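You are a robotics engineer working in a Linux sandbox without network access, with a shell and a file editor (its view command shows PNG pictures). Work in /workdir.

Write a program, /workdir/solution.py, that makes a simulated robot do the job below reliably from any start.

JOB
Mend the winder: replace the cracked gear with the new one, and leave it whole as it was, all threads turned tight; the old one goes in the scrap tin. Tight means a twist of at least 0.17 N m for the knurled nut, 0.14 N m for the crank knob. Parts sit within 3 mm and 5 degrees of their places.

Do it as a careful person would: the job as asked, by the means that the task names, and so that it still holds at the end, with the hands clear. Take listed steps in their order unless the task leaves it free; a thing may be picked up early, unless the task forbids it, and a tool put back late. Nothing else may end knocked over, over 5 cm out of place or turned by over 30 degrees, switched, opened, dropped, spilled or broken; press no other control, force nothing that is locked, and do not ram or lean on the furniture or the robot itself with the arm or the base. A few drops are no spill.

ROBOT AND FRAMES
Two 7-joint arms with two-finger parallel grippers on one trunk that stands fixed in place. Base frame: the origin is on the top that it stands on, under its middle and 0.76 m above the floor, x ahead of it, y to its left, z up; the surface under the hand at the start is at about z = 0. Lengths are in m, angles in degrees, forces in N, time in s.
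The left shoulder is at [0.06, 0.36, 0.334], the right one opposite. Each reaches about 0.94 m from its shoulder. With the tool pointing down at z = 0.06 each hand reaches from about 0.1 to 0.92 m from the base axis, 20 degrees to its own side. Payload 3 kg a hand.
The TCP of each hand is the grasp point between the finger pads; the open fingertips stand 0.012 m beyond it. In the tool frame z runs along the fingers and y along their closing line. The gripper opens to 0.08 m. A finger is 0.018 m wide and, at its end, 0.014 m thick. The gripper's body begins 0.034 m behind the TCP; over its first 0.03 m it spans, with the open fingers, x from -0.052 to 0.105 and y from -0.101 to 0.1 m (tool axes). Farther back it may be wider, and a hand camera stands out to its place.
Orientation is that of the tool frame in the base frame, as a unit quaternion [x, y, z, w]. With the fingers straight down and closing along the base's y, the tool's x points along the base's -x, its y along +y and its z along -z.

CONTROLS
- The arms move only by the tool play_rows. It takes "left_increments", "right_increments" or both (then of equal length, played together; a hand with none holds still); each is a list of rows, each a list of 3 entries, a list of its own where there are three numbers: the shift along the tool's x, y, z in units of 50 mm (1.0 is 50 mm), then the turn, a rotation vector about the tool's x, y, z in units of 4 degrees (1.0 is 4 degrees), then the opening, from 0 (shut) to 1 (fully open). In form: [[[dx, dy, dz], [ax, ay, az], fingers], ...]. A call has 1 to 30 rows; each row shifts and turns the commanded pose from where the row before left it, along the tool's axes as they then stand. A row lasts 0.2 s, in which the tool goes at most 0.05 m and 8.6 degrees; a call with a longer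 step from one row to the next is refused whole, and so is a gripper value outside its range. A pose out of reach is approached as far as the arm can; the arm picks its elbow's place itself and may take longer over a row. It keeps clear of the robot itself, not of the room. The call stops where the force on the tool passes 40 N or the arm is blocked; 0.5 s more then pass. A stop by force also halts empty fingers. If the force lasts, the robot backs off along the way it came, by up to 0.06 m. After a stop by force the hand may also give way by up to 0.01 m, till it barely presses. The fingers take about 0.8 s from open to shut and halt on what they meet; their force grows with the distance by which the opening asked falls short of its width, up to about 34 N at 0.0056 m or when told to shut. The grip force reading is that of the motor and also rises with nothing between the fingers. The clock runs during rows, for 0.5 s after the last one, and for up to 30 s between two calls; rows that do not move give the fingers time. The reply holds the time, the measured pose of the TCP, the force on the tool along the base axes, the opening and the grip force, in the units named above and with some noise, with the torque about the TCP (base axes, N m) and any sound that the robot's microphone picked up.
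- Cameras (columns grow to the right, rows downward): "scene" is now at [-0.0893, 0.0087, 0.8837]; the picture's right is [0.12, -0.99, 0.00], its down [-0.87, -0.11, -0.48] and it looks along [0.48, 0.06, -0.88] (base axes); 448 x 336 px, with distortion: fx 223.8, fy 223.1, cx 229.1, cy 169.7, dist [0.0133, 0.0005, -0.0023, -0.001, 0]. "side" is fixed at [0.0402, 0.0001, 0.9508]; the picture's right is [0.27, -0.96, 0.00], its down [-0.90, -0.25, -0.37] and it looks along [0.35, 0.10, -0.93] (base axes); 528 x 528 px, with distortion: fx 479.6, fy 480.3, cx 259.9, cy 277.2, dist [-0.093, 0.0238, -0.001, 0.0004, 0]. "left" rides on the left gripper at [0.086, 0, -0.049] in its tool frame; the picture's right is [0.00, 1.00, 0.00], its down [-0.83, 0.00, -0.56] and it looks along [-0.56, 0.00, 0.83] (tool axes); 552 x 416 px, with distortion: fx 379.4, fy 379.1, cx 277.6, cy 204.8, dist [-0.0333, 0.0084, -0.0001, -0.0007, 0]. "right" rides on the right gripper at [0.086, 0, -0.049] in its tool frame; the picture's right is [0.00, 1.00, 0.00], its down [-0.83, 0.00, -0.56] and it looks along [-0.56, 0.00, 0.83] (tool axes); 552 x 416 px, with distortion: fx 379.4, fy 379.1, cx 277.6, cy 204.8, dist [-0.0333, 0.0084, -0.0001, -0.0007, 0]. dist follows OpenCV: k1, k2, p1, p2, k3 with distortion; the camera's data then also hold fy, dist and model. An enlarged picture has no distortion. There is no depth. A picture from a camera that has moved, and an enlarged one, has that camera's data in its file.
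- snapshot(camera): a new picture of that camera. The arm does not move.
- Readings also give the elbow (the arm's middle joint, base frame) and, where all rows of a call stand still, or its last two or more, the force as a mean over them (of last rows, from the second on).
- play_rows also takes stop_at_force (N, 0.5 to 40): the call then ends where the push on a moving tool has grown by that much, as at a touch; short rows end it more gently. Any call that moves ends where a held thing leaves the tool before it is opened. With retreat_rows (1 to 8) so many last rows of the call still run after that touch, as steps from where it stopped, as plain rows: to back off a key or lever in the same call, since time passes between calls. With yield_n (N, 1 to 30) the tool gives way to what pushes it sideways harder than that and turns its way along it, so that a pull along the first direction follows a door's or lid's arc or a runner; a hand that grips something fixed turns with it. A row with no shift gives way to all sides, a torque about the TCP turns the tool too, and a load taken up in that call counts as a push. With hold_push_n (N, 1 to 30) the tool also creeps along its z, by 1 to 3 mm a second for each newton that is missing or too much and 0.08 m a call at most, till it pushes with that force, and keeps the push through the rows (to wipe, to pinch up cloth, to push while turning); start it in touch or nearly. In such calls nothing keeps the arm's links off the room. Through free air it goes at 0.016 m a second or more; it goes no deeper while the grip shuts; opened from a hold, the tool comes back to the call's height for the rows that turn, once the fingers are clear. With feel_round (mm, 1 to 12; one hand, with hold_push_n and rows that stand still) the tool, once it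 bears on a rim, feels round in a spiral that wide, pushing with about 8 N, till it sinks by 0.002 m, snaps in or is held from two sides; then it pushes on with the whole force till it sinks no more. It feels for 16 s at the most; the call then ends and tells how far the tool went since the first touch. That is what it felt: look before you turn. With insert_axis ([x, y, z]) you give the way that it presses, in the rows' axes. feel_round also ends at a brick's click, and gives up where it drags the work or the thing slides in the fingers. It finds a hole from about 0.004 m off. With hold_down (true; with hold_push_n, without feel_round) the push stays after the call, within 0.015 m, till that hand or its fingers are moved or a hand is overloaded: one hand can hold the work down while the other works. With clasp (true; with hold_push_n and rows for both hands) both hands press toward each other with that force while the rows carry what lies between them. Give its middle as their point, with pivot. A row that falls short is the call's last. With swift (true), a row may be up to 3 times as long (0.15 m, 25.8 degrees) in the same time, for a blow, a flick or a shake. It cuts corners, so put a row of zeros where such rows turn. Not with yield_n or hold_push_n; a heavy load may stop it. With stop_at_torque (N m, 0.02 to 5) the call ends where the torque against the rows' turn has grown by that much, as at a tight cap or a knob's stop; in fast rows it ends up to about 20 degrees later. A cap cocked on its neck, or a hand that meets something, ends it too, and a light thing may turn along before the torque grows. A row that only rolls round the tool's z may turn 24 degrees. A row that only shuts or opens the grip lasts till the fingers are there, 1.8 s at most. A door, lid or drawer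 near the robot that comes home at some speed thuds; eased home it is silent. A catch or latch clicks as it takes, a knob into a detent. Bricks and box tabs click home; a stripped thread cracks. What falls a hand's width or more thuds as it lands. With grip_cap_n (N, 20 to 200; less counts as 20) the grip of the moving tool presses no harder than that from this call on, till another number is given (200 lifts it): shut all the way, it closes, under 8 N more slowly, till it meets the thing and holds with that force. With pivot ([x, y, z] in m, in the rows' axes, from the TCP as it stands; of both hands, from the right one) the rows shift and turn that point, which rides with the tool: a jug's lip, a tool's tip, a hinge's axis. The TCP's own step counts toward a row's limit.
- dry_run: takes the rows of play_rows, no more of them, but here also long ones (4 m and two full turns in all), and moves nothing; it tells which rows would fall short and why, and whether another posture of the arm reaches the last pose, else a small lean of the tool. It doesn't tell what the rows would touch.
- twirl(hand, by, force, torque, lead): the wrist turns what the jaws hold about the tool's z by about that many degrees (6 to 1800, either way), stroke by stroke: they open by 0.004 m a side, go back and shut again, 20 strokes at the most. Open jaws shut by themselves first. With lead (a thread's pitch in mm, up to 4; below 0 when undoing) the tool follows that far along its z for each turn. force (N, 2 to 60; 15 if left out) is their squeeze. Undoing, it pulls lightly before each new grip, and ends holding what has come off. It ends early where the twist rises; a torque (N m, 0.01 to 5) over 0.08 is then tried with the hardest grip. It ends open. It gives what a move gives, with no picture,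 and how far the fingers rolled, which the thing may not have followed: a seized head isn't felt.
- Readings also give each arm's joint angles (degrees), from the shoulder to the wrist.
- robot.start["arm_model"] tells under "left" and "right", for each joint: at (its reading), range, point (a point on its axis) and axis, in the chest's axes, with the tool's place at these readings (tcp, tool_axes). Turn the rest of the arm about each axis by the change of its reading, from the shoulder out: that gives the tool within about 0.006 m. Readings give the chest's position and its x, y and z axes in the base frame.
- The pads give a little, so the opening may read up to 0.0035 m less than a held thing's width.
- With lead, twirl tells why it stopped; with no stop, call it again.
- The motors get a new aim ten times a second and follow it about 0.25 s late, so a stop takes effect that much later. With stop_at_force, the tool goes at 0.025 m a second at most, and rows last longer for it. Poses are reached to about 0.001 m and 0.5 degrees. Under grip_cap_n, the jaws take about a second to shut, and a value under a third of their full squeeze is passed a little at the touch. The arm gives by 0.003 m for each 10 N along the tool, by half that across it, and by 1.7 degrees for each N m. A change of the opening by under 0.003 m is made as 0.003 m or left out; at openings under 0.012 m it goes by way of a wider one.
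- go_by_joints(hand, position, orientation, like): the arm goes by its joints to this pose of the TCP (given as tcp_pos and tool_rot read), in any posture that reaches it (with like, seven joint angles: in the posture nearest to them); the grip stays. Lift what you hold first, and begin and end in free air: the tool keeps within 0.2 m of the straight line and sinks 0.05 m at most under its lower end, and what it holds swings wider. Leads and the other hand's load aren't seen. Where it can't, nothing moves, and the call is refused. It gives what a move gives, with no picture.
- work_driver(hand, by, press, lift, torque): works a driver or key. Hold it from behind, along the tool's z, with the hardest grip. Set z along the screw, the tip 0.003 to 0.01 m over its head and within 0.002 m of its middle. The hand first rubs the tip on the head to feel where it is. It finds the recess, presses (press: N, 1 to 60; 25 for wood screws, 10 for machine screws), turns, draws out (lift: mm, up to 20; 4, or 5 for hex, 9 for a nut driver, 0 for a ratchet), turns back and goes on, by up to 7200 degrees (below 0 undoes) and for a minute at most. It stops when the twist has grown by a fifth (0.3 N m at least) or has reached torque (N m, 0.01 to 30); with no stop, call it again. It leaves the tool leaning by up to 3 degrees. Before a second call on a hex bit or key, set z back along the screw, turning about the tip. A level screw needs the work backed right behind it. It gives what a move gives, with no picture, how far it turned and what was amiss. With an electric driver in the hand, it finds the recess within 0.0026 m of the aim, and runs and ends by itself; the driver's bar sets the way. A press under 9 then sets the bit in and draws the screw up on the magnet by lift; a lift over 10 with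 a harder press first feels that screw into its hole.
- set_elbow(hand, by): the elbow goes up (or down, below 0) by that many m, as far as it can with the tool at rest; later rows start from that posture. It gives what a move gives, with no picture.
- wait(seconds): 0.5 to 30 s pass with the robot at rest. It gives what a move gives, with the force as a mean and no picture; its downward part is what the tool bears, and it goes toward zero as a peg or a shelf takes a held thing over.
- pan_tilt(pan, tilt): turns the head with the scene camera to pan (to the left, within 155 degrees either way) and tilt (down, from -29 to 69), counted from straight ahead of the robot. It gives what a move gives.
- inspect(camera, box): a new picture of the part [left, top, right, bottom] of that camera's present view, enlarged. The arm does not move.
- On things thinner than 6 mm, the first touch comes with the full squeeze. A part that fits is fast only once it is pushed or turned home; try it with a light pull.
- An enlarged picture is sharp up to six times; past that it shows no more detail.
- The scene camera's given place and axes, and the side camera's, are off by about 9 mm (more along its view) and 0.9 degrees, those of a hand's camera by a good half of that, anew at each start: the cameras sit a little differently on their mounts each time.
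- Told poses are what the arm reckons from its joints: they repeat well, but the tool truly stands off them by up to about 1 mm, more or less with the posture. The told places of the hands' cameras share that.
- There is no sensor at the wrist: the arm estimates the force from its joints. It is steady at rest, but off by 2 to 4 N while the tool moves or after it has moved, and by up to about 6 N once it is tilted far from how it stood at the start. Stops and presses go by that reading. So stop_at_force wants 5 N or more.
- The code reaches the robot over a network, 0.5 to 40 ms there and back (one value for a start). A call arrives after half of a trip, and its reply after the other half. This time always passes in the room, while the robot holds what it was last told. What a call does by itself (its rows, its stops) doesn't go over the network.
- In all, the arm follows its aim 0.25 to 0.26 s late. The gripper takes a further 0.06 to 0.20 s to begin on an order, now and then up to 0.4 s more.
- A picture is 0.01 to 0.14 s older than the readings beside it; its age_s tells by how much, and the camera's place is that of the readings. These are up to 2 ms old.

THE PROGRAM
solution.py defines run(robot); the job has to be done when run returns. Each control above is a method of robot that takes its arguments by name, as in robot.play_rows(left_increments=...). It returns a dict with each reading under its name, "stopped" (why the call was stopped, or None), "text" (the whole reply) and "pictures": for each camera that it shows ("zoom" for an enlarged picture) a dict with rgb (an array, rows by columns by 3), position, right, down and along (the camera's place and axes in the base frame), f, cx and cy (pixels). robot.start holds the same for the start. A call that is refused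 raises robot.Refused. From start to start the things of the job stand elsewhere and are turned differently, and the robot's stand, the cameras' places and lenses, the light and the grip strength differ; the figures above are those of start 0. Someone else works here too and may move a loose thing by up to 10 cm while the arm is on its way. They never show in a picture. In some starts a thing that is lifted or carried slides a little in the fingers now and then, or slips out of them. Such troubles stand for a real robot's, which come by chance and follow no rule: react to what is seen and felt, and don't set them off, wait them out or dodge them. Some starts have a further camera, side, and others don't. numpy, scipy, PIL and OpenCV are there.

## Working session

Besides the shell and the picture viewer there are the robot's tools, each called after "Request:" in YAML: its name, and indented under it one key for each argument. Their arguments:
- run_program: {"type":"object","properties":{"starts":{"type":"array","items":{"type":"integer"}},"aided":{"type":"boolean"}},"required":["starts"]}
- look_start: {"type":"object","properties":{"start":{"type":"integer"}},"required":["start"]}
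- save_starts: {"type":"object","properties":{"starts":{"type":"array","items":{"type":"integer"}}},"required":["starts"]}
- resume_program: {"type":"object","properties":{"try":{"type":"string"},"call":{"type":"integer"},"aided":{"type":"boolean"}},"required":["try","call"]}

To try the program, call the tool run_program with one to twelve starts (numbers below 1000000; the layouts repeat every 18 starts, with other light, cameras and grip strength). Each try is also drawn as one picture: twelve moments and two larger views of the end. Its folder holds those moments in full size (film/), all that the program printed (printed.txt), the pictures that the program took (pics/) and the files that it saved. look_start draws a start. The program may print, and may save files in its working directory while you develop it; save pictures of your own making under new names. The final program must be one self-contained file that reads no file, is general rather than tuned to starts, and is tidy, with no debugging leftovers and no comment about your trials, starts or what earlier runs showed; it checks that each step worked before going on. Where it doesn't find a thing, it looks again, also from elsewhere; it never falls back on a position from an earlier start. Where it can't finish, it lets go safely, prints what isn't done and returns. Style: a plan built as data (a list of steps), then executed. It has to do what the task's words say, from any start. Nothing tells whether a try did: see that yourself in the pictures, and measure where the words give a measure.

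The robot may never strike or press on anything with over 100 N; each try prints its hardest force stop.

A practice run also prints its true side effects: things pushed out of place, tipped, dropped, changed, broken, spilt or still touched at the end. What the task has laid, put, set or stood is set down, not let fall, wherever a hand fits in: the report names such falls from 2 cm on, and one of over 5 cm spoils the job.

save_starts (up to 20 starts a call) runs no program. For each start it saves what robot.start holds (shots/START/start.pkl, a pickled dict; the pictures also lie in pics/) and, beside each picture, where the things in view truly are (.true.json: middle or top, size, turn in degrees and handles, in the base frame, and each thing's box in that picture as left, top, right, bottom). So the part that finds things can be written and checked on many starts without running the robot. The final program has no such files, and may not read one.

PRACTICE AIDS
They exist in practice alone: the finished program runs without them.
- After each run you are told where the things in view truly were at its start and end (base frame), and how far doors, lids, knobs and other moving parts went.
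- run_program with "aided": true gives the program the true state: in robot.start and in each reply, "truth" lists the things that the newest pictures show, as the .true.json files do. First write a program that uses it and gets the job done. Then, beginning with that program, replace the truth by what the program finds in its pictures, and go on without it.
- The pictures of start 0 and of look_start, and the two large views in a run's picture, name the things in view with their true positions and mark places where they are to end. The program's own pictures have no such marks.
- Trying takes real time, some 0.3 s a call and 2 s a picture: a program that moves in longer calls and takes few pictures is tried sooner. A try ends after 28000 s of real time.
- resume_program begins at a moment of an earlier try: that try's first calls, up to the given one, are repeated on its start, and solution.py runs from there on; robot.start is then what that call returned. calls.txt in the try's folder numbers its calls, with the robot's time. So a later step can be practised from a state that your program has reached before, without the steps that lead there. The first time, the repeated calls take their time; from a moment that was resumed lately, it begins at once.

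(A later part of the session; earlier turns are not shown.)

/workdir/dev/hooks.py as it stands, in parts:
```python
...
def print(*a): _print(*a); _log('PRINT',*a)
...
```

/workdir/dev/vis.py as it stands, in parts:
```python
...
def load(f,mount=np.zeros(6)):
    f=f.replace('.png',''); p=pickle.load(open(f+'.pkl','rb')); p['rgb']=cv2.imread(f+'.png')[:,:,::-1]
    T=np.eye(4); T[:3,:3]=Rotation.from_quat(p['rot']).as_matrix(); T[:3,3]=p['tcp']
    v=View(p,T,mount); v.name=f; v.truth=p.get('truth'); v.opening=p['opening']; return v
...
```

```bash
cd /workdir && grep -h "TXT" runs/019_*/log.txt | sed -E 's/^\[[^]]*\] +//; s/row [0-9]+/row N/g' | cut -c1-120 | sort | uniq -c; cat dev/vis.py; python3 - <<'E'
import json,glob,numpy as np
# things near the mat, in the winder's frame
rows={}
for s in range(18):
    items={}
    for f in glob.glob(f'/workdir/shots/{s}/pics/*.true.json')+glob.glob(f'/workdir/shots/{s+18}/pics/*.true.json'):
        d=json.load(open(f)); d=d if isinstance(d,list) else d.get('things',d)
        for t in d: items[t['name']]=t
    c=np.array(items['bridge plate']['centre'])
    for n,t in items.items():
        p=t.get('centre',t.get('top'))
        if p is None: continue
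        u,v=(np.array(p)-c)[:2]*1000; top=(t.get('foot_top_z') or [0,p[2]])[1]*1000
        if top>22 and -250<u<330 and abs(v)<520 and not (abs(u)<60 and abs(v)<160): rows.setdefault(n,[]).append((round(u),round(v),round(top),t.get('size'),t.get('tilt')))
for n,r in rows.items(): print(n,len(r),'u',min(x[0] for x in r),max(x[0] for x in r),'v',min(x[1] for x in r),max(x[1] for x in r),'top',max(x[2] for x in r),r[0][3:],{x[4] for x in r})
E
```

```text
      1 TXT ['right hand out of reach, approached as far as the arm can: row N (row N: joint 4 at its end (1 is at the shoul']
      3 TXT ['right hand out of reach, approached as far as the arm can: row N (row N: the arm would meet the other arm; sho']
     55 TXT ['stopped in row N (right hand): the force on the tool changed by as much as was asked; the commanded pose now ']
     14 TXT ['stopped in row N (right hand): the force on the tool changed by as much as was asked; the commanded pose now l']
      1 TXT ['stopped in row N (right hand): the held thing left the tool; the commanded pose is now the measured one']
import sys,glob,pickle,time,os
exec(''.join(open(f).read() for f in sorted(glob.glob('/workdir/src/[123]*.py'))))
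def load(f,mount=np.zeros(6)):
    f=f.replace('.png',''); p=pickle.load(open(f+'.pkl','rb')); p['rgb']=cv2.imread(f+'.png')[:,:,::-1]
    T=np.eye(4); T[:3,:3]=Rotation.from_quat(p['rot']).as_matrix(); T[:3,3]=p['tcp']
    v=View(p,T,mount); v.name=f; v.truth=p.get('truth'); v.opening=p['opening']; return v
def draw(v,items,k=2,gamma=0.7):
    im=cv2.resize((255*(v.rgb[:,:,::-1]/255)**gamma).astype(np.uint8),None,fx=k,fy=k,interpolation=cv2.INTER_CUBIC)
    for j,(shape,pose) in enumerate(items):
        pts,ways=v.edges(shape,pose,3000)
        for p in v.pixels(moved(pose,pts)):
            q=(p+0.5)*k-0.5; cv2.circle(im,(int(round(q[0]*8)),int(round(q[1]*8))),11,[(0,255,0),(0,255,255),(255,0,255),(255,255,0)][j%4],-1,cv2.LINE_AA,3)
    cv2.putText(im,getattr(v,'name','')[-28:],(3,16),0,0.6,(0,255,255),1)
    return im
def sheet(ims,out,cols=2,w=None):
    if w: ims=[cv2.resize(i,(w,int(w*416/552)),interpolation=cv2.INTER_AREA) for i in ims]
    h,w=min(i.shape[0] for i in ims),min(i.shape[1] for i in ims); ims=[i[:h,:w] for i in ims]
    while len(ims)%cols: ims.append(np.zeros_like(ims[0]))
    cv2.imwrite(out,np.vstack([np.hstack(ims[r:r+cols]) for r in range(0,len(ims),cols)]))
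def show(T): return 'xyz %s yaw %.2f lean %.2f'%(np.round(T[:3,3]*1000,2),yaw_of(T),lean_of(T))
np.set_printoptions(suppress=True,linewidth=160)
new gear 18 u -138 -60 v -254 -236 top 29 ([0.055, 0.054, 0.02], 0) {0}
scrap tin 7 u 90 90 v -275 -275 top 30 ([0.1, 0.1, 0.022], 0) {0}
bottle cap 17 u 304 304 v 375 375 top 191 ([0.03, 0.03, 0.012], 0) {0}
winder leaflet 8 u 297 311 v -102 -24 top 265 ([0.42, 0.193, 0.265], 0) {0}
water bottle 8 u 304 304 v 375 375 top 188 ([0.062, 0.062, 0.188], 0) {0}
```

```bash
cd /workdir && wc -l src/*.py && cat dev/build.sh && cat dev/hooks.py
```

```text
  247 src/10_geometry.py
  108 src/20_shapes.py
  251 src/30_vision.py
  112 src/40_arm.py
   49 src/50_bench.py
  273 src/60_hand.py
  301 src/70_steps.py
 1341 total
#!/bin/bash
# build.sh [stop-step] [resume-state] [extra.py]  (no args: dev build of the whole plan; "final": no hooks)
cd /workdir
cat src/[1-9]*.py > solution.py
if [ "$1" != final ]; then cat dev/hooks.py >> solution.py; echo "STOP=${1:-99}; RESUME='${2:+/workdir/$2}'" >> solution.py; [ -n "$3" ] && cat $3 >> solution.py; fi
python3 -c "import ast;ast.parse(open('solution.py').read())" && wc -l solution.py


# ================================================================ dev hooks
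import time as _time, pickle as _pickle, os as _os, sys as _sys
np.set_printoptions(suppress=True, linewidth=200, precision=2)
_T0=_time.time(); _S={'n':0,'t':0,'truth':{},'calls':0}
_print=print; _LOG=open('log.txt','a')
def _log(*a): _print('[%4.0f %4.0f c%d]'%(_time.time()-_T0,_S['t'],_S['calls']),*a,flush=True,file=_LOG)
def print(*a): _print(*a); _log('PRINT',*a)
def _show(T): return '%s y%.1f l%.1f'%(np.round(T[:3,3]*1000,1),yaw_of(T),lean_of(T))
def _st(s): return str(np.round(s*[1e3,1e3,1e3,1,1],1))
class _Robot:
    def __init__(s,r): s.r=r; s.start=r.start; s.Refused=r.Refused
    def __getattr__(s,k):
        f=getattr(s.r,k)
        def g(**kw):
            rep=f(**kw); _S['calls']+=1; _S['t']=rep.get('time',_S['t'])
            if rep.get('truth'): _S['truth']=rep['truth']
            if k=='dry_run':
                if 'every row' not in rep['text']: _log('  dry:',rep['text'][:160].replace('\n',' '))
            elif k!='inspect':
                ks=[l[:110] for l in rep['text'].split('\n') if l and not l.startswith(('left_','right_','chest','head','time','right joints','left joints'))]
                if ks: _log('  TXT',ks)
            return rep
        return g
_play=Arm.play
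def _p(self,free=True,**o):
    want=self.stance.copy(); n=len(self.rows)
    try: return _play(self,free,**o)
    finally:
        m=stance_of(self.tool); _log('  play',n,o if o else '','at',_st(m),'e',_st(m-want),'F',self.reading('contact_force'),'Mz',self.reading('moment')[2],'op',self.reading('opening'),self.reading('grip_force'))
Arm.play=_p
_refine=refine; _LAST=[]
def refine(views,shape,pose,freedom,*a):
    r=_refine(views,shape,pose,freedom,*a); _LAST.append((views[0],shape,pose,r)); del _LAST[:-3]; return r
def _save(tag,items):
    _S['n']+=1; v=items[-1][0]; name='%03d_%s'%(_S['n'],tag.replace(' ','_'))
    im=(255*(v.rgb[:,:,::-1]/255)**0.7).astype(np.uint8).copy()
    for j,(v_,shape,_,r) in enumerate(items):
        pts,_w=v_.edges(shape,r[0],500)
        for p in v.pixels(moved(r[0],pts)): cv2.circle(im,(int(p[0]*8),int(p[1]*8)),6,(0,255,0) if j==len(items)-1 else (255,0,255),-1,cv2.LINE_AA,3)
    cv2.putText(im,name+' '+' '.join('%.2f'%i[3][1] for i in items),(3,16),0,0.55,(0,255,255),1); cv2.imwrite(name+'.jpg',im)
    _pickle.dump(dict(rgb=v.rgb.astype(np.uint8),focal=v.focal,centre=v.centre,lens=v.lens,told=v.told,tool=v.tool,pose=v.pose,fits=[(i[2],i[3]) for i in items],truth=_S['truth'],state=_state(_S['hand'])),open(name+'.pkl','wb'))
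    return name
def _true(thing):
    key={'right nut':'knurled nut','left nut':'knurled nut','knob':'crank knob','plate':'bridge plate','cone':'winding cone','tin':'scrap tin'}.get(thing.name,thing.name)
    c=[t for t in _S['truth'] if t['name']==key]
    if not c or thing.pose is None: return ''
    t=min(c,key=lambda t:np.linalg.norm(np.array(t.get('centre',t.get('top')))[:2]-thing.pose[:2,3]))
    return 'TRUE %s y%s t%s %s'%(t.get('centre',t.get('top')),t.get('yaw'),t.get('tilt'),t.get('foot_top_z'))
_ex=Hand.examine
def _e(self,thing,*a,**k):
    del _LAST[:]; before=thing.pose; b0=self.bench.base.pose; t=_time.time(); ok=_ex(self,thing,*a,**k)
    name=_save(thing.name,list(_LAST)[-2:]); d=inverse(before)@thing.pose
    _log(name,'OK' if ok else 'NOT SEEN','sup',[round(float(i[3][1]),2) for i in _LAST],_show(thing.pose),'d',_show(d),'base d',_show(inverse(b0)@self.bench.base.pose)[:-5],_true(thing),'%.1fs'%(_time.time()-t))
    return ok
Hand.examine=_e
_ga=Hand.gauge
def _g(self,part,guess,*a,**k):
    del _LAST[:]; r=_ga(self,part,guess,*a,**k); name=_save('hand '+part.name,list(_LAST)[-1:]); s,t=change_between(guess,r[0])
    _log(name,'sup %.2f'%r[1],'shift',s*1e3,'turn',t,_true(part)); return r
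Hand.gauge=_g
_scan=scan
def scan(view,thing,*a):
    t=_time.time(); r=_scan(view,thing,*a); name=_save('scan '+thing.name,[(view,thing.shape,f[0],f) for f in r[2::-1]]) if r else ''
    _log(name,[(_show(p)[:-5],round(float(s),2)) for p,s in r],'%.1fs'%(_time.time()-t)); return r
_cal=calibrate
def calibrate(views,shape,pose,reach):
    t=_time.time(); r=_cal(views,shape,pose,reach); _log('calib',len(views),r[0]*[1e3,1e3,1e3,1,1,1],_show(r[1]),'sup %.2f'%r[2],'%.1fs'%(_time.time()-t))
    if len(views)>4:
        for v in views:
            f=_refine([v],shape,r[1],np.array([.02,.02,.0001,.02,.02,.5])); _log('   ',_save('cal',[(v,shape,r[1],(r[1],f[1]))]),_show(inverse(r[1])@f[0]),'%.2f'%f[1])
    return r
_ft=felt_twist
def felt_twist(*a):
    r=_ft(*a); _log('TWIST %.2f'%r); return r
def _state(hand):
    b=hand.bench
    return dict(things={n:{k:v for k,v in vars(t).items() if k in('pose','mounted','turn')} for n,t in b.things.items()},mat=b.mat,mat_half=b.mat_half,mount=hand.mount,held=hand.held.name if hand.held else None,in_hand=hand.in_hand,as_seen=hand.as_seen,stance=hand.arm.stance,aim=hand.arm.aim,opening=hand.arm.opening,calls=_S['calls'])
_attempt=attempt
def attempt(hand,step):
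    _S['hand']=hand; k=PLAN.index(step)
    _pickle.dump(dict(_state(hand),camera=vars(hand.camera)),open('state_%02d.pkl'%k,'wb'))
    _log('=== STEP',k,describe(step)); return _attempt(hand,step)
_run=run
def run(robot):
    robot=_Robot(robot)
    if RESUME:
        s=_pickle.load(open(RESUME,'rb')); k=int(RESUME[-6:-4]); _S['calls']=s['calls']
        cam=View.__new__(View); vars(cam).update(s['camera']); hand=Hand.__new__(Hand)
        hand.robot,hand.bench,hand.arm,hand.camera=robot,Bench(),Arm(robot,'right'),cam
        hand.mount,hand.held,hand.in_hand,hand.as_seen=s['mount'],None,None,None
        for n,d in s['things'].items(): vars(hand.bench.things[n]).update(d)
        hand.bench.mat,hand.bench.mat_half=s['mat'],s['mat_half']; hand.arm.opening=s['opening']
        for step in PLAN[k:STOP]:
            if not attempt(hand,step): break
        return
    del PLAN[STOP:]
    _run(robot)
```

```bash
cd /workdir && cat src/10_geometry.py src/20_shapes.py
```

```text
"""Mend the wool winder: take it apart, change the cracked gear and build it up again.

The right hand does the work. Every part is found by fitting the edges of its shape to pictures
from the hand's camera, whose mount is first calibrated on the winder itself. Shapes are given in
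millimetres; all else is in metres, degrees and newtons.
"""
from dataclasses import dataclass

import cv2
import numpy as np
from scipy.optimize import least_squares
from scipy.spatial.transform import Rotation

MM = 0.001
UP = np.array([0.0, 0.0, 1.0])


class Trouble(Exception):
    """A step did not go as it should."""


# ---------------------------------------------------------------- frames

def frame(x=0.0, y=0.0, z=0.0, yaw=0.0):
    pose = np.eye(4)
    pose[:3, :3] = Rotation.from_euler("z", yaw, degrees=True).as_matrix()
    pose[:3, 3] = x, y, z
    return pose


def moved(pose, points):
    return np.asarray(points) @ pose[:3, :3].T + pose[:3, 3]


def nudged(pose, change, about=(0.0, 0.0, 0.0)):
    """The pose shifted by change[:3] and turned by change[3:] (degrees) about a point, in its own axes."""
    step = np.eye(4)
    step[:3, :3] = Rotation.from_rotvec(change[3:], degrees=True).as_matrix()
    step[:3, 3] = about - step[:3, :3] @ about + change[:3]
    return pose @ step


def inverse(pose):
    return np.linalg.inv(pose)


def place_of(pose):
    return pose[:3, 3].copy()


def yaw_of(pose):
    return np.degrees(np.arctan2(pose[1, 0], pose[0, 0]))


def lean_of(pose):
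    return np.degrees(np.arccos(np.clip(pose[2, 2], -1, 1)))


def wrapped(angle, period=360.0):
    return (angle + period / 2) % period - period / 2


def apart(one, other):
    """The level distance between two poses."""
    return np.linalg.norm(one[:2, 3] - other[:2, 3])


def change_between(one, other):
    """The shift and the turn that nudge one pose onto another."""
    step = inverse(one) @ other
    return step[:3, 3], Rotation.from_matrix(step[:3, :3]).as_rotvec(degrees=True)


def lattice(*axes):
    return np.stack(np.meshgrid(*axes, indexing="ij"), -1).reshape(-1, len(axes))


# ---------------------------------------------------------------- shapes

def polar(radii, angles):
    return np.stack([radii * np.cos(np.radians(angles)), radii * np.sin(np.radians(angles))], -1)


AROUND = polar(1.0, (np.arange(0, 360, 90)[:, None] + np.linspace(0.01, 89.99, 31)).ravel())


class Solid:
    """An upright body: an oblong core, or just an axis, padded by a radius that changes with height.

    levels are (height, radius) from the bottom up. rims are the levels that show as edges, flanks
    tells whether the silhouette does, and a hole has edges but no substance.
    """

    def __init__(self, *levels, core=(0, 0), at=(0, 0), rims=(), flanks=True, hole=False):
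        self.heights, self.radii = np.array(levels, float).T * MM
        self.half, self.at = np.array(core) * MM / 2, np.array(at) * MM
        self.rims, self.flanks, self.hole = [k % len(levels) for k in rims], flanks and not hole, hole
        self.rings = [self.ring(height, radius, 0.8 * MM) for height, radius in zip(self.heights, self.radii)]

    def outline(self, radius):
        return np.sign(AROUND) * self.half + AROUND * radius

    def beyond(self, flat):
        """How far level points lie outside the core."""
        over = np.abs(flat) - self.half
        return np.linalg.norm(np.maximum(over, 0), axis=1) + np.minimum(over.max(1), 0)

    def ring(self, height, radius, spacing):
        """Evenly spaced points round the body at one level, and the ring's direction at each."""
        outline = self.outline(radius)
        sides = np.roll(outline, -1, 0) - outline
        lengths = np.linalg.norm(sides, axis=1)
        ends = np.cumsum(lengths)
        count = int(np.clip(ends[-1] / spacing, 16, 300))
        marks = (np.arange(count) + 0.5) / count * ends[-1]
        side = np.searchsorted(ends, marks)
        ways = sides[side] / lengths[side, None]
        points = outline[side] + ways * (marks - ends[side] + lengths[side])[:, None] + self.at
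        return np.c_[points, np.full(count, height)], np.c_[ways, np.zeros(count)]

    def holds(self, points, margin=0.0):
        """Which points lie in the body, grown by margin."""
        flat, height = points[:, :2] - self.at, points[:, 2]
        inside = (height > self.heights[0] - margin) & (height < self.heights[-1] + margin) & (not self.hole)
        inside[inside] = self.beyond(flat[inside]) < np.interp(height[inside], self.heights, self.radii) + margin
        return inside

    def edges(self, eye):
        """Points and directions of the rims, and of the silhouette as seen from eye."""
        found = [self.rings[k] for k in self.rims]
        if not self.flanks:
            return found
        rises, flares = np.r_[0, np.diff(self.heights), 0], np.r_[1, np.diff(self.radii), -1]

        def facing(band, points, outward):
            sight = eye - points
            return (sight[:, :2] * outward).sum(1) * rises[band] > sight[:, 2] * flares[band]

        for k, (points, ways) in enumerate(self.rings):
            outward = ways[:, 1::-1] * [1, -1]
            turns = (facing(k, points, outward) != facing(k + 1, points, outward)) & (k not in self.rims)
            found.append((points[turns], ways[turns]))
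        outlines = [np.c_[self.outline(radius) + self.at, np.full(len(AROUND), height)]
                    for height, radius in zip(self.heights, self.radii)]
        for band, (low, high) in enumerate(zip(outlines, outlines[1:]), 1):
            front = facing(band, low, AROUND)
            for k in np.flatnonzero(front != np.roll(front, 1)):
                rise = high[k] - low[k]
                count = int(np.clip(np.linalg.norm(rise) / (0.8 * MM), 1, 50))
                found.append((low[k] + rise * ((np.arange(count) + 0.5) / count)[:, None],
                              np.tile(rise / np.linalg.norm(rise), (count, 1))))
        return found


class Toothed(Solid):
    """A gear's disc, with a tooth at the given angle."""

    def __init__(self, count, angle):
        radii = (1.75 * count + np.array([-3.9, 0.2, 3.2])) * MM
        spans = np.degrees(np.array([6.1, 4.4, 1.9]) * MM / radii) / 2
        self.angles = (angle + np.arange(count)[:, None] * 360 / count + np.r_[-spans, spans[::-1]]).ravel()
        self.reaches = np.tile(np.r_[radii, radii[::-1]], count)
        super().__init__((0, 0), (10, 0), rims=(0, 1), flanks=False)

    def outline(self, radius):
        return polar(self.reaches, self.angles)

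    def beyond(self, flat):
        angles = np.degrees(np.arctan2(flat[:, 1], flat[:, 0]))
        return np.hypot(*flat.T) - np.interp(angles, self.angles, self.reaches, period=360)


class Placed:
    """A shape set at a pose within a larger shape."""

    def __init__(self, shape, pose):
        self.shape, self.pose = shape, pose

    def holds(self, points, margin=0.0):
        return within([(self.shape, self.pose)], points, margin)

    def edges(self, eye):
        local = moved(inverse(self.pose), eye)
        return [(moved(self.pose, points), ways @ self.pose[:3, :3].T)
                for solid in self.shape for points, ways in solid.edges(local)]


def block(low, high, core, **options):
    return Solid((low, 0), (high, 0), core=core, **options)


def bore(radius, height, at=(0, 0)):
    return Solid((height - 1, radius), (height, radius), at=at, rims=(-1,), hole=True)


def within(scene, points, margin=0.0):
    """Which points lie in any body of a scene, a list of (shape, pose)."""
    inside = np.zeros(len(points), bool)
    for shape, pose in scene:
        local = moved(inverse(pose), points)
        for solid in shape:
            inside |= solid.holds(local, margin)
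    return inside


def cloud(shape):
    """Points on and within the rings of a shape."""
    rings = [points[::3] for solid in shape if not solid.hole for points, _ in solid.rings]
    return np.vstack([ring.mean(0) + (ring - ring.mean(0)) * scale for ring in rings for scale in (1, 0.7, 0.35)])


def radius_of(shape):
    return np.hypot(*cloud(shape)[:, :2].T).max()


def is_round(shape):
    return not any(isinstance(solid, Toothed) or solid.half.any() or solid.at.any() for solid in shape)


def bands(scene):
    """The corner points of convex slices that together make up a scene."""
    return [moved(pose, np.vstack([low[0], high[0]])) for shape, pose in scene for solid in shape
            if not solid.hole for low, high in zip(solid.rings, solid.rings[1:])]


def disc(radius):
    return cv2.getStructuringElement(cv2.MORPH_ELLIPSE, (2 * radius + 1,) * 2)


class Relief:
    """How high a scene stands over each millimetre of the bench, with its bodies grown by margin."""

    CORNER, SIZE = np.array([0.0, -0.7]), np.array([900, 1400])

    def __init__(self, scene, floor, margin):
        heights = np.zeros(self.SIZE[::-1], np.float32)
        for band in sorted(bands(scene), key=lambda band: band[:, 2].max()):
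            cv2.fillConvexPoly(heights, cv2.convexHull(self.cells(band)), float(band[:, 2].max() + margin))
        self.heights = np.maximum(cv2.dilate(heights, disc(round(margin / MM))), floor)

    def cells(self, points):
        return np.clip(np.rint((points[:, :2] - self.CORNER) / MM), 0, self.SIZE - 1).astype(np.int32)

    def depth(self, points):
        """How far the worst of some points lies under the relief."""
        column, row = self.cells(points).T
        return (self.heights[row, column] - points[:, 2]).max()


# ---------------------------------------------------------------- the things

def stud(height, tip=2.0):
    return [Solid((0, 3), (height - 1.6, 3), (height, tip), rims=(-1,))]


def shafted(teeth):
    return [Toothed(teeth, 0), Solid((10, 10.5), (31.5, 10.5), (32, 10), rims=(-1,)),
            Solid((32, 0.3), (44.8, 0.3), core=(13.4, 13.4), rims=(-1,))]


def fingers(opening):
    return [block(low, high, (width, thick), at=(0, side * (opening / MM + thick) / 2))
            for side in (-1, 1) for low, high, width, thick in ((-8, 12, 18, 14), (-34, -8, 20, 28))]


STUD_V, CRANK_V, IDLER_V, CONE_V = 132, -50, 21, 64

BASE = [Solid((0, 0.1), (0.4, 1.5), (1.5, 2.6), (3, 3), (13, 3), (14.5, 2.6), (15.6, 1.5), (16, 0.1), core=(109, 304)),
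        Solid((16, 10), (38, 10), at=(0, -STUD_V), rims=(-1,)), Solid((16, 10), (38, 10), at=(0, STUD_V), rims=(-1,)),
        Solid((16, 2), (122, 2), at=(50, 145)), Solid((122, 2), (142, 2), core=(0, 16), at=(50, 145), flanks=False)]
PLATE = [block(0, 10, (36, 296), rims=(0, 1)), bore(11.3, 10, (0, CRANK_V)), bore(11.3, 10, (0, CONE_V)),
         bore(3.75, 10, (0, -STUD_V)), bore(3.75, 10, (0, STUD_V))]
NUT = [Solid((0, 12.1), (1.2, 12.5), (10.7, 12.5), (11.9, 11.85), rims=(-1,)), bore(3.35, 11.9)]
KNOB = [Solid((0, 12.1), (1.2, 12.4), (10.7, 12.4), (11.9, 11.85), (15.8, 10.5), rims=(-2, -1))]
CRANK = [Solid((0, 16), (12.7, 16), rims=(-1,)), block(11.7, 12.7, (15, 15), rims=(-1,), hole=True),
         Solid((1.9, 0.5), (3.9, 2.5), (9, 2.5), (11, 0.5), core=(10.6, 45), at=(0, -37)),
         Solid((11, 4.9), (30.4, 9.3), (36.3, 10.4), (46.5, 7.5), (48, 5.8), at=(0, -53.3))]
CONE = [Solid((0, 14), (15, 14), flanks=False), Solid((15, 40), (18, 40), rims=(-1,)),
        Solid((18, 20.8), (93, 17.2), (95.5, 14.7))]
GEAR = [Toothed(14, 90), Solid((10, 10.2), (19.7, 10.2), (20.5, 9.6), rims=(-1,)), bore(3.4, 20.5)]
TIN = [Solid((0, 8.6), (3, 11.6), (18.3, 12.4), (20.3, 11.4), core=(76.8, 76.8))]
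BACKDROP = [block(0, 270, (300, 1400), at=(170, 0))]
HAND = [block(-64, -34, (40, 202)), block(-140, -64, (58, 204)), block(-76, -40, (26, 34), at=(-39, 0)),
        block(-80, -62, (44, 30), at=(45, 0)), block(-80, -44, (42, 44), at=(84.5, 0))]


@dataclass
class Hold:
    """How the hand takes a part: the height (mm) at which it pinches, and the part's width there (mm).

    yaw and tilt are the hand's while the part is on the winder; a part that is not round
    there is keyed, and is taken that way wherever it lies.
    """
    height: float
    width: float
    yaw: float = 0.0
    tilt: float = 0.0
    keyed: bool = False


@dataclass
class Thread:
    """The twist that makes a part tight, and the yaws between which the hand has room to turn it."""
    twist: float
    room: tuple = (0, 240)


@dataclass(eq=False)
class Thing:
    """Something on the bench.

    seat is where it sits on the winder (mm along it and above its foot), and turn how it is turned on
    its bearer; it fits there again after each period. It goes entry mm deep on the bearer, and waits
    meanwhile at spot (mm across and along the winder, and the hand's yaw).
    """
    name: str
    shape: list
    seat: tuple = None
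    period: float = 360.0
    bearer: str = None
    hold: Hold = None
    entry: float = 0.0
    spot: tuple = None
    thread: Thread = None
    wobble: float = 0.1
    mounted: bool = True
    turn: float = 0.0
    pose: np.ndarray = None


def things_of_the_job():
    def gear(name, **more):
        return Thing(name, GEAR, (IDLER_V, 16), 360 / 14, "idler pin", Hold(18.5, 20, 90), 21, (-60, -220, 90), **more)

    things = [
        Thing("base", BASE, (0, 0)),
        Thing("right stud", stud(21), (-STUD_V, 38)),
        Thing("left stud", stud(21), (STUD_V, 38)),
        Thing("crank pin", stud(11), (CRANK_V, 61)),
        Thing("idler pin", stud(21, 1.5), (IDLER_V, 16)),
        Thing("large gear", shafted(26), (CRANK_V, 16)),
        Thing("small gear", [*shafted(10), bore(3.4, 44.8)], (CONE_V, 16)),
        gear("cracked gear"),
        gear("new gear", mounted=False),
        Thing("plate", PLATE, (0, 38), 360, "base", Hold(6.5, 35.7, 90, keyed=True), 24, (-103, 0, 90)),
        Thing("right nut", NUT, (-STUD_V, 48), 1, "right stud", Hold(7.5, 23.8), 11, (130, -185, 0), Thread(0.17)),
        Thing("left nut", NUT, (STUD_V, 48), 1, "left stud", Hold(8.2, 23.8, 15, -12), 11, (130, -45, 0),
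              Thread(0.17, (-40, 70))),
        Thing("crank", CRANK, (CRANK_V, 48.5), 360, "large gear", Hold(8.8, 30.2, 90, keyed=True), 24, (130, -92, 0),
              wobble=3),
        Thing("knob", KNOB, (CRANK_V, 62.4), 1, "crank pin", Hold(7, 23.8), 10, (130, -140, 0), Thread(0.14)),
        Thing("cone", CONE, (CONE_V, 48.7), 90, "small gear", Hold(71, 35.4), 13, (130, 90, 0)),
        Thing("tin", TIN, period=90, mounted=False),
    ]
    return {thing.name: thing for thing in things}
```

```bash
cd /workdir && cat src/30_vision.py src/40_arm.py
```

```text
# ---------------------------------------------------------------- pictures

class View:
    """A picture with the pose of its camera; mount corrects the told pose of a hand's camera."""

    def __init__(self, picture, tool=None, mount=np.zeros(6), clutter=()):
        self.rgb = np.asarray(picture["rgb"], np.float32)
        self.focal = np.array([picture["f"], picture.get("fy", picture["f"])])
        self.centre = np.array([picture["cx"], picture["cy"]])
        self.lens = np.array(picture.get("dist", np.zeros(5)))
        self.told = np.eye(4)
        self.told[:3, :3] = Rotation.from_matrix(
            np.array([picture["right"], picture["down"], picture["along"]]).T).as_matrix()
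        self.told[:3, 3] = picture["position"]
        self.tool = self.told if tool is None else tool
        self.clutter = list(clutter)
        self.pose = self.mounted(mount)

    def mounted(self, mount):
        on_tool = inverse(self.tool) @ self.told
        return nudged(self.tool, mount, place_of(on_tool)) @ on_tool

    def pixels(self, points, camera=None):
        local = moved(inverse(self.pose if camera is None else camera), points)
        flat = local[..., :2] / np.maximum(local[..., 2:], 0.01)
        if self.lens.any():
            square = np.minimum((flat ** 2).sum(-1, keepdims=True), 4)
            k1, k2, p1, p2 = self.lens[:4]
            flat = flat * (1 + k1 * square + k2 * square ** 2 + 2 * flat @ [[p2], [p1]]) + square * [p2, p1]
        return flat * self.focal + self.centre

    def shows(self, pixels, border=3):
        return ((pixels >= border) & (pixels < np.array(self.rgb.shape[1::-1]) - border - 1)).all(-1)

    def sharpness(self, point):
        """Pixels to a metre at that point."""
        return self.focal[0] / max(moved(inverse(self.pose), point)[2], 0.02)

    def hidden(self, points, scene):
        ways = place_of(self.pose) - points
        ways /= np.linalg.norm(ways, axis=1, keepdims=True)
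        steps = np.r_[0.7, 1.5:12:1.5, 12:190:2.5] * MM
        path = points[:, None] + ways[:, None] * steps[:, None]
        inside = within([*scene, *self.clutter], path.reshape(-1, 3), -0.1 * MM)
        return inside.reshape(len(points), len(steps)).any(1)

    def edges(self, shape, pose, most=700):
        """The edge points of a shape that this picture should show, and their directions."""
        eye = moved(inverse(pose), place_of(self.pose))
        points, ways = (np.vstack(each) for each in zip(*[e for solid in shape for e in solid.edges(eye)]))
        keep = np.flatnonzero(self.shows(self.pixels(moved(pose, points))))
        keep = keep[np.linspace(0, len(keep) - 1, min(len(keep), most)).astype(int)]
        keep = keep[~self.hidden(moved(pose, points[keep]), [(shape, pose)])]
        return points[keep], ways[keep]

    def normals(self, pose, points, ways):
        pixels = self.pixels(moved(pose, points))
        along = self.pixels(moved(pose, points + ways * 0.1 * MM)) - pixels
        along /= np.linalg.norm(along, axis=1, keepdims=True) + 1e-9
        return pixels, along[:, ::-1] * [1, -1]

    def colours(self, pixels):
        grid = np.asarray(pixels, np.float32)
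        return cv2.remap(self.rgb, grid.reshape(len(grid), -1, 2), None, cv2.INTER_LINEAR,
                         borderMode=cv2.BORDER_REPLICATE).reshape(grid.shape[:-1] + (3,))

    def nearest_edges(self, pixels, normals, span):
        """For each point, how far along its normal the best edge lies (pixels), and its contrast."""
        offsets = np.arange(-np.ceil(span) - 2, np.ceil(span) + 2.1, 0.5)
        line = pixels[:, None] + offsets[:, None] * normals[:, None]
        beside = normals[:, None, ::-1] * [1, -1]
        profile = np.mean([self.colours(line + k * beside) for k in (-2, -1, 0, 1, 2)], 0)
        profile = (profile[:, :-2] + 2 * profile[:, 1:-1] + profile[:, 2:]) / 4
        slope, offsets = np.linalg.norm(profile[:, 2:] - profile[:, :-2], axis=2), offsets[2:-2]
        before, here, after = slope[:, :-2], slope[:, 1:-1], slope[:, 2:]
        merit = np.sqrt(here) * ((here >= before) & (here > after)) * np.exp(-(offsets[1:-1] / span) ** 2)
        best = np.arange(len(pixels)), merit.argmax(1)
        bend = np.minimum(before[best] - 2 * here[best] + after[best], -1e-6)
        fine = np.clip((before[best] - after[best]) / (2 * bend), -0.5, 0.5)
        return offsets[1:-1][best[1]] + 0.5 * fine, here[best] * (merit[best] > 0)

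    def edge_maps(self, spread):
        """How much of an edge there is near each pixel, for eight directions of its normal."""
        smooth = cv2.GaussianBlur(self.rgb, (0, 0), 1.0)
        across, down = (cv2.Sobel(smooth, cv2.CV_32F, *order, scale=1 / 8) for order in ((1, 0), (0, 1)))
        slopes = [np.linalg.norm(across * x + down * y, axis=2)
                  for x, y in polar(1.0, np.arange(8) * 22.5).astype(np.float32)]
        maps = [np.maximum(slopes[k] - slopes[k - 4], 0) for k in range(8)]
        return np.stack([cv2.GaussianBlur(each / (each + 4), (0, 0), spread) for each in maps])


EDGE_CONTRAST = 2.5


def rank(view, maps, shape, pose, shifts, turns):
    """The best of some shifts and turns of a shape, by how well its edges lie on the picture's; with its merit."""
    best = pose, 0.0
    for turn in turns:
        trial = pose @ frame(yaw=turn)
        points, ways = view.edges(shape, trial, 400)
        if len(points) < 15:
            continue
        normals = view.normals(trial, points, ways)[1]
        layer = np.rint(np.degrees(np.arctan2(normals[:, 1], normals[:, 0])) / 22.5).astype(int) % 8
        pixels = view.pixels(moved(trial, points) + shifts[:, None])
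        shown = view.shows(pixels, 0)
        column, row = np.moveaxis(np.rint(pixels).astype(int) * shown[..., None], -1, 0)
        merits = np.where(shown, maps[layer, row, column], 0).mean(1)
        if merits.max() > best[1]:
            best = frame(*shifts[merits.argmax()]) @ trial, merits.max()
    return best


def capture(view, shape, pose, reach, turns=(0,), ways=np.eye(3)[:2]):
    """Lay a shape roughly on the picture's edges, by a shift within reach along some ways and one of some turns."""
    shifts = lattice(*[np.linspace(-reach, reach, 21)] * len(ways)) @ ways
    maps = view.edge_maps(max(0.06 * reach * view.sharpness(place_of(pose)), 1.0))
    return rank(view, maps, shape, pose, shifts, turns)[0]


def turns_within(shape, angle, step):
    """Turns up to angle either way, so close that no point of the shape skips more than step."""
    count = 0 if is_round(shape) else int(np.ceil(np.radians(angle) * radius_of(shape) / step))
    return np.arange(-count, count + 1) * angle / max(count, 1)


def pair_up(view, shape, pose, span):
    """Model edge points with the picture's edges within span (m) of them."""
    points, ways = view.edges(shape, pose)
    if len(points) < 15:
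        return None
    pixels, normals = view.normals(pose, points, ways)
    scale = view.sharpness(moved(pose, points.mean(0)))
    offsets, contrast = view.nearest_edges(pixels, normals, max(span * scale, 1.5))
    tolerance = max(0.3 * span * scale, 0.5)
    weights = contrast ** 2 / (contrast ** 2 + (2 * EDGE_CONTRAST) ** 2)
    support = np.mean((contrast > EDGE_CONTRAST) & (np.abs(offsets) < max(0.3 * MM * scale, 0.8)))
    return points, normals, (pixels * normals).sum(1) + offsets, weights, tolerance, support


def misfit(view, pairs, pose, camera=None):
    points, normals, goals, weights, tolerance, _ = pairs
    errors = ((view.pixels(moved(pose, points), camera) * normals).sum(1) - goals) / tolerance
    return np.sign(errors) * np.sqrt(weights * np.log1p(errors ** 2) / 2)


def refine(views, shape, pose, freedom, spans=(1.5, 1.0, 0.6, 0.4)):
    """Fit a shape's pose to the edges in some views; freedom is how far it may give in its six ways.

    Returns the pose, and the share of the shape's edges that the pictures bear out.
    """
    change = np.zeros(6)
    for span in spans:
        paired = [(view, pair_up(view, shape, nudged(pose, change * freedom), span * MM)) for view in views]
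        paired = [(view, pairs) for view, pairs in paired if pairs]
        if not paired:
            return pose, 0.0

        def errors(trial):
            return np.concatenate([trial] + [misfit(*each, nudged(pose, trial * freedom)) for each in paired])

        change = least_squares(errors, change, x_scale="jac", max_nfev=15).x
    pose = nudged(pose, change * freedom)
    paired = [pairs for pairs in (pair_up(view, shape, pose, 0.4 * MM) for view in views) if pairs]
    return pose, np.mean([pairs[-1] for pairs in paired] or [0.0])


def freedom_of(shape, level=0.02, upright=0.0003, lean=0.05):
    return np.array([level, level, upright, lean, lean, 0.01 if is_round(shape) else 20])


def scan(view, thing, area, known):
    """The likeliest poses of a thing within an area (a pose and half sizes), away from the known scene."""
    middle, half = area
    step = np.clip(radius_of(thing.shape) / 9, 0.0015, 0.007)
    taken = np.zeros(view.rgb.shape[:2], np.uint8)
    for band in bands(known):
        cv2.fillConvexPoly(taken, cv2.convexHull(np.rint(view.pixels(band)).astype(np.int32)), 1)
    maps = view.edge_maps(max(0.6 * step * view.sharpness(place_of(middle)), 1.0)) * (1 - cv2.dilate(taken, disc(3)))
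    steps = np.linspace(-10, 10, 21) * step
    tiles = moved(middle, lattice(*[np.arange(-size + 10 * step, size + 10 * step, 20 * step) for size in half], [0]))
    turns = turns_within(thing.shape, thing.period / 2, step)
    found = [rank(view, maps, thing.shape, frame(*tile), lattice(steps, steps, [0]), turns)
             for tile in tiles if view.shows(view.pixels(tile), -60)]
    turns = turns_within(thing.shape, turns[-1] / len(turns) * 2, 1.5 * MM)
    fits = [refine([view], thing.shape, capture(view, thing.shape, pose, 2 * step, turns), freedom_of(thing.shape))
            for pose, _ in sorted(found, key=lambda each: -each[1])[:5]]
    return sorted(fits, key=lambda each: -each[1])


MOUNT_FREEDOM = np.array([0.005, 0.005, 0.005, 0.6, 0.6, 0.6])
WINDER_FREEDOM = np.array([0.02, 0.02, 0.002, 0.1, 0.1, 5])


def calibrate(views, shape, pose, reach):
    """The correction of the camera's mount, with the pose of one shape that all views show."""
    guesses = [refine([view], shape, capture(view, shape, pose, reach, (-1.5, 0, 1.5)),
                      np.array([0.02, 0.02, 0.01, 0.5, 0.5, 5]))[0] for view in views]
    freedom, change = np.r_[WINDER_FREEDOM, MOUNT_FREEDOM], np.zeros(12)
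    for span, give in ((0.8, 12), (1.2, 1), (0.8, 1), (0.5, 1), (0.4, 1)):
        paired = [(view, pair_up(view, shape, guess, span * MM)) for view, guess in zip(views, guesses)]
        paired = [(view, pairs) for view, pairs in paired if pairs]

        def errors(trial):
            shift, mount = np.split(trial * freedom, 2)
            return np.concatenate([trial] + [
                misfit(view, (*pairs[:4], pairs[4] * give, 0), nudged(pose, shift), view.mounted(mount))
                for view, pairs in paired])

        change = least_squares(errors, change, x_scale="jac", max_nfev=25).x
        shift, mount = np.split(change * freedom, 2)
        guesses = [nudged(pose, shift)] * len(views)
        for view in views:
            view.pose = view.mounted(mount)
    return mount, guesses[0], np.median([pairs[-1] for _, pairs in paired] or [0.0])


def find_mat(view):
    """The blue mat's pose and half sizes, and the pose of the largest thing on it; None if they don't show."""
    cell, corner = 0.002, np.array([0.0, -0.7])
    grid = lattice(np.arange(450), np.arange(700)).reshape(450, 700, 2) * cell + corner
    pixels = view.pixels(np.dstack([grid, np.full(grid.shape[:2], 0.01)]))
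    red, _, blue = np.moveaxis(cv2.GaussianBlur(view.colours(pixels), (0, 0), 1.5) + 1, -1, 0)
    blueness = blue / red * view.shows(pixels)

    def largest(mask):
        cleaned = cv2.morphologyEx(mask.astype(np.uint8), cv2.MORPH_OPEN, disc(5))
        count, labels, stats, _ = cv2.connectedComponentsWithStats(cleaned)
        return labels == (1 + stats[1:, cv2.CC_STAT_AREA].argmax() if count > 1 else -1)

    def oblong(mask):
        corners = cv2.boxPoints(cv2.minAreaRect(np.argwhere(mask).astype(np.float32))) * cell + corner
        short, long = sorted(np.diff(corners[:3], axis=0), key=np.linalg.norm)
        yaw = wrapped(np.degrees(np.arctan2(short[1], short[0])), 180)
        return frame(*corners.mean(0), 0.0, yaw), np.linalg.norm([short, long], axis=1) / 2

    def filled(mask):
        outlines = cv2.findContours(mask.astype(np.uint8), cv2.RETR_EXTERNAL, cv2.CHAIN_APPROX_SIMPLE)[0]
        return cv2.fillPoly(np.zeros(mask.shape, np.uint8), outlines, 1) > 0

    def merit(mask):
        area = filled(mask).sum() * cell ** 2
        return area * (area / np.prod(2 * oblong(mask)[1])) ** 6 if mask.any() else 0.0

    mat = max((largest(blueness > level) for level in np.arange(1.15, 2.0, 0.07)), key=merit)
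    if merit(mat) < 0.05:
        return None
    island = largest(filled(mat) & ~mat)
    return (*oblong(mat), oblong(island)[0]) if island.sum() * cell ** 2 > 0.02 else None


# ---------------------------------------------------------------- the arm

PINCH = 0.007                                 # parts are pinched this far beyond the TCP
BRISK, GENTLE, CREEP = 0.024, 0.005, 0.002    # m a row
SWING, SPIN = 7.5, 23.0                       # degrees a row
YAWS = -40, 240                               # what the wrist allows
FULL_GRIP, LIGHT_GRIP = 200, 20


def tool_at(stance):
    """The tool's pose at a stance: the pinch point, the yaw, and the tilt about the closing line."""
    return nudged(frame(*stance[:4]), np.r_[0, 0, 0, 0, 180 + stance[4], 0]) @ frame(z=-PINCH)


def wrist_yaw(yaw):
    return np.mean(YAWS) + wrapped(yaw - np.mean(YAWS))


def stance_of(tool):
    yaw = wrist_yaw(np.degrees(np.arctan2(-tool[0, 1], tool[1, 1])))
    along = moved(frame(yaw=-yaw), tool[:3, 2])
    return np.r_[moved(tool, (0, 0, PINCH)), yaw, np.degrees(np.arctan2(-along[0], -along[2]))]


def raised(stance, height):
    return stance + [0, 0, height, 0, 0]


def at_height(stance, height):
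    return np.r_[stance[:2], height, stance[3:]]


def at_yaw(stance, yaw):
    return np.r_[stance[:3], yaw, stance[4]]


def between(start, end, pace, turn):
    """Stances from start, which is left out, to end, no more than pace and turn apart."""
    change = end - start
    count = np.ceil(max(np.linalg.norm(change[:3]) / pace, np.linalg.norm(change[3:]) / turn, 1))
    return np.linspace(start, end, int(count) + 1)[1:]


class Arm:
    """One arm. Moves are queued as rows, from the pose that it is aimed at, and then played."""

    def __init__(self, robot, hand):
        self.robot, self.hand, self.reply = robot, hand, robot.start
        self.rows, self.opening = [], 0.08
        self.aim = self.tool
        self.stance = stance_of(self.aim)

    def reading(self, name):
        return np.array(self.reply[f"{self.hand}_{name}"])

    @property
    def tool(self):
        pose = frame(*self.reading("tcp_pos"))
        pose[:3, :3] = Rotation.from_quat(self.reading("tool_rot")).as_matrix()
        return pose

    @property
    def height(self):
        return stance_of(self.tool)[2]

    def row(self, shift, turn):
        return [(shift / 0.05).tolist(), (turn / 4).tolist(), float(self.opening / 0.08)]

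    def move(self, stance, pace=BRISK, turn=SWING):
        for aim in map(tool_at, between(self.stance, stance, pace, turn)):
            shift, swing = change_between(self.aim, aim)
            shift = np.round(shift, 4)        # the arm takes its steps in tenths of a millimetre
            self.rows.append(self.row(shift, swing))
            self.aim = nudged(self.aim, np.r_[shift, swing])
        self.stance = stance
        return self

    def rest(self, count=1):
        self.rows += [self.row(np.zeros(3), np.zeros(3))] * count
        return self

    def grip(self, opening):
        self.opening = min(opening, 0.08)
        return self.rest()

    def play(self, free=True, **options):
        """Play the queued rows and tell whether a touch ended them. In free air, errors mend the aim."""
        rows, self.rows = self.rows, []
        if any(np.linalg.norm(turn) * 4 > 8.5 for _, turn, _ in rows):
            options["swift"] = True
        for first in range(0, len(rows), 30):
            self.reply = self.robot.play_rows(**{f"{self.hand}_increments": rows[first:first + 30]}, **options)
            shift, turn = change_between(self.aim, self.tool)
            if self.reply["stopped"]:
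                break
        if self.reply["stopped"] or np.linalg.norm(shift) > 0.006 or np.linalg.norm(turn) > 2:
            self.aim = self.tool
            self.stance = stance_of(self.aim)
            if self.reply["stopped"] and "stop_at_force" in options:
                return True
            raise Trouble(self.reply["stopped"] or "the arm fell short")
        if free:
            self.aim = nudged(self.aim, 0.35 * np.r_[shift, turn])
        return False

    def reaches(self, *stances):
        legs = zip([self.stance, *stances], stances)
        path = [self.aim] + [tool_at(each) for start, end in legs for each in between(start, end, 1.0, 60)]
        rows = [self.row(*change_between(start, end)) for start, end in zip(path, path[1:])]
        return "every row is in reach" in self.robot.dry_run(**{f"{self.hand}_increments": rows})["text"]
```

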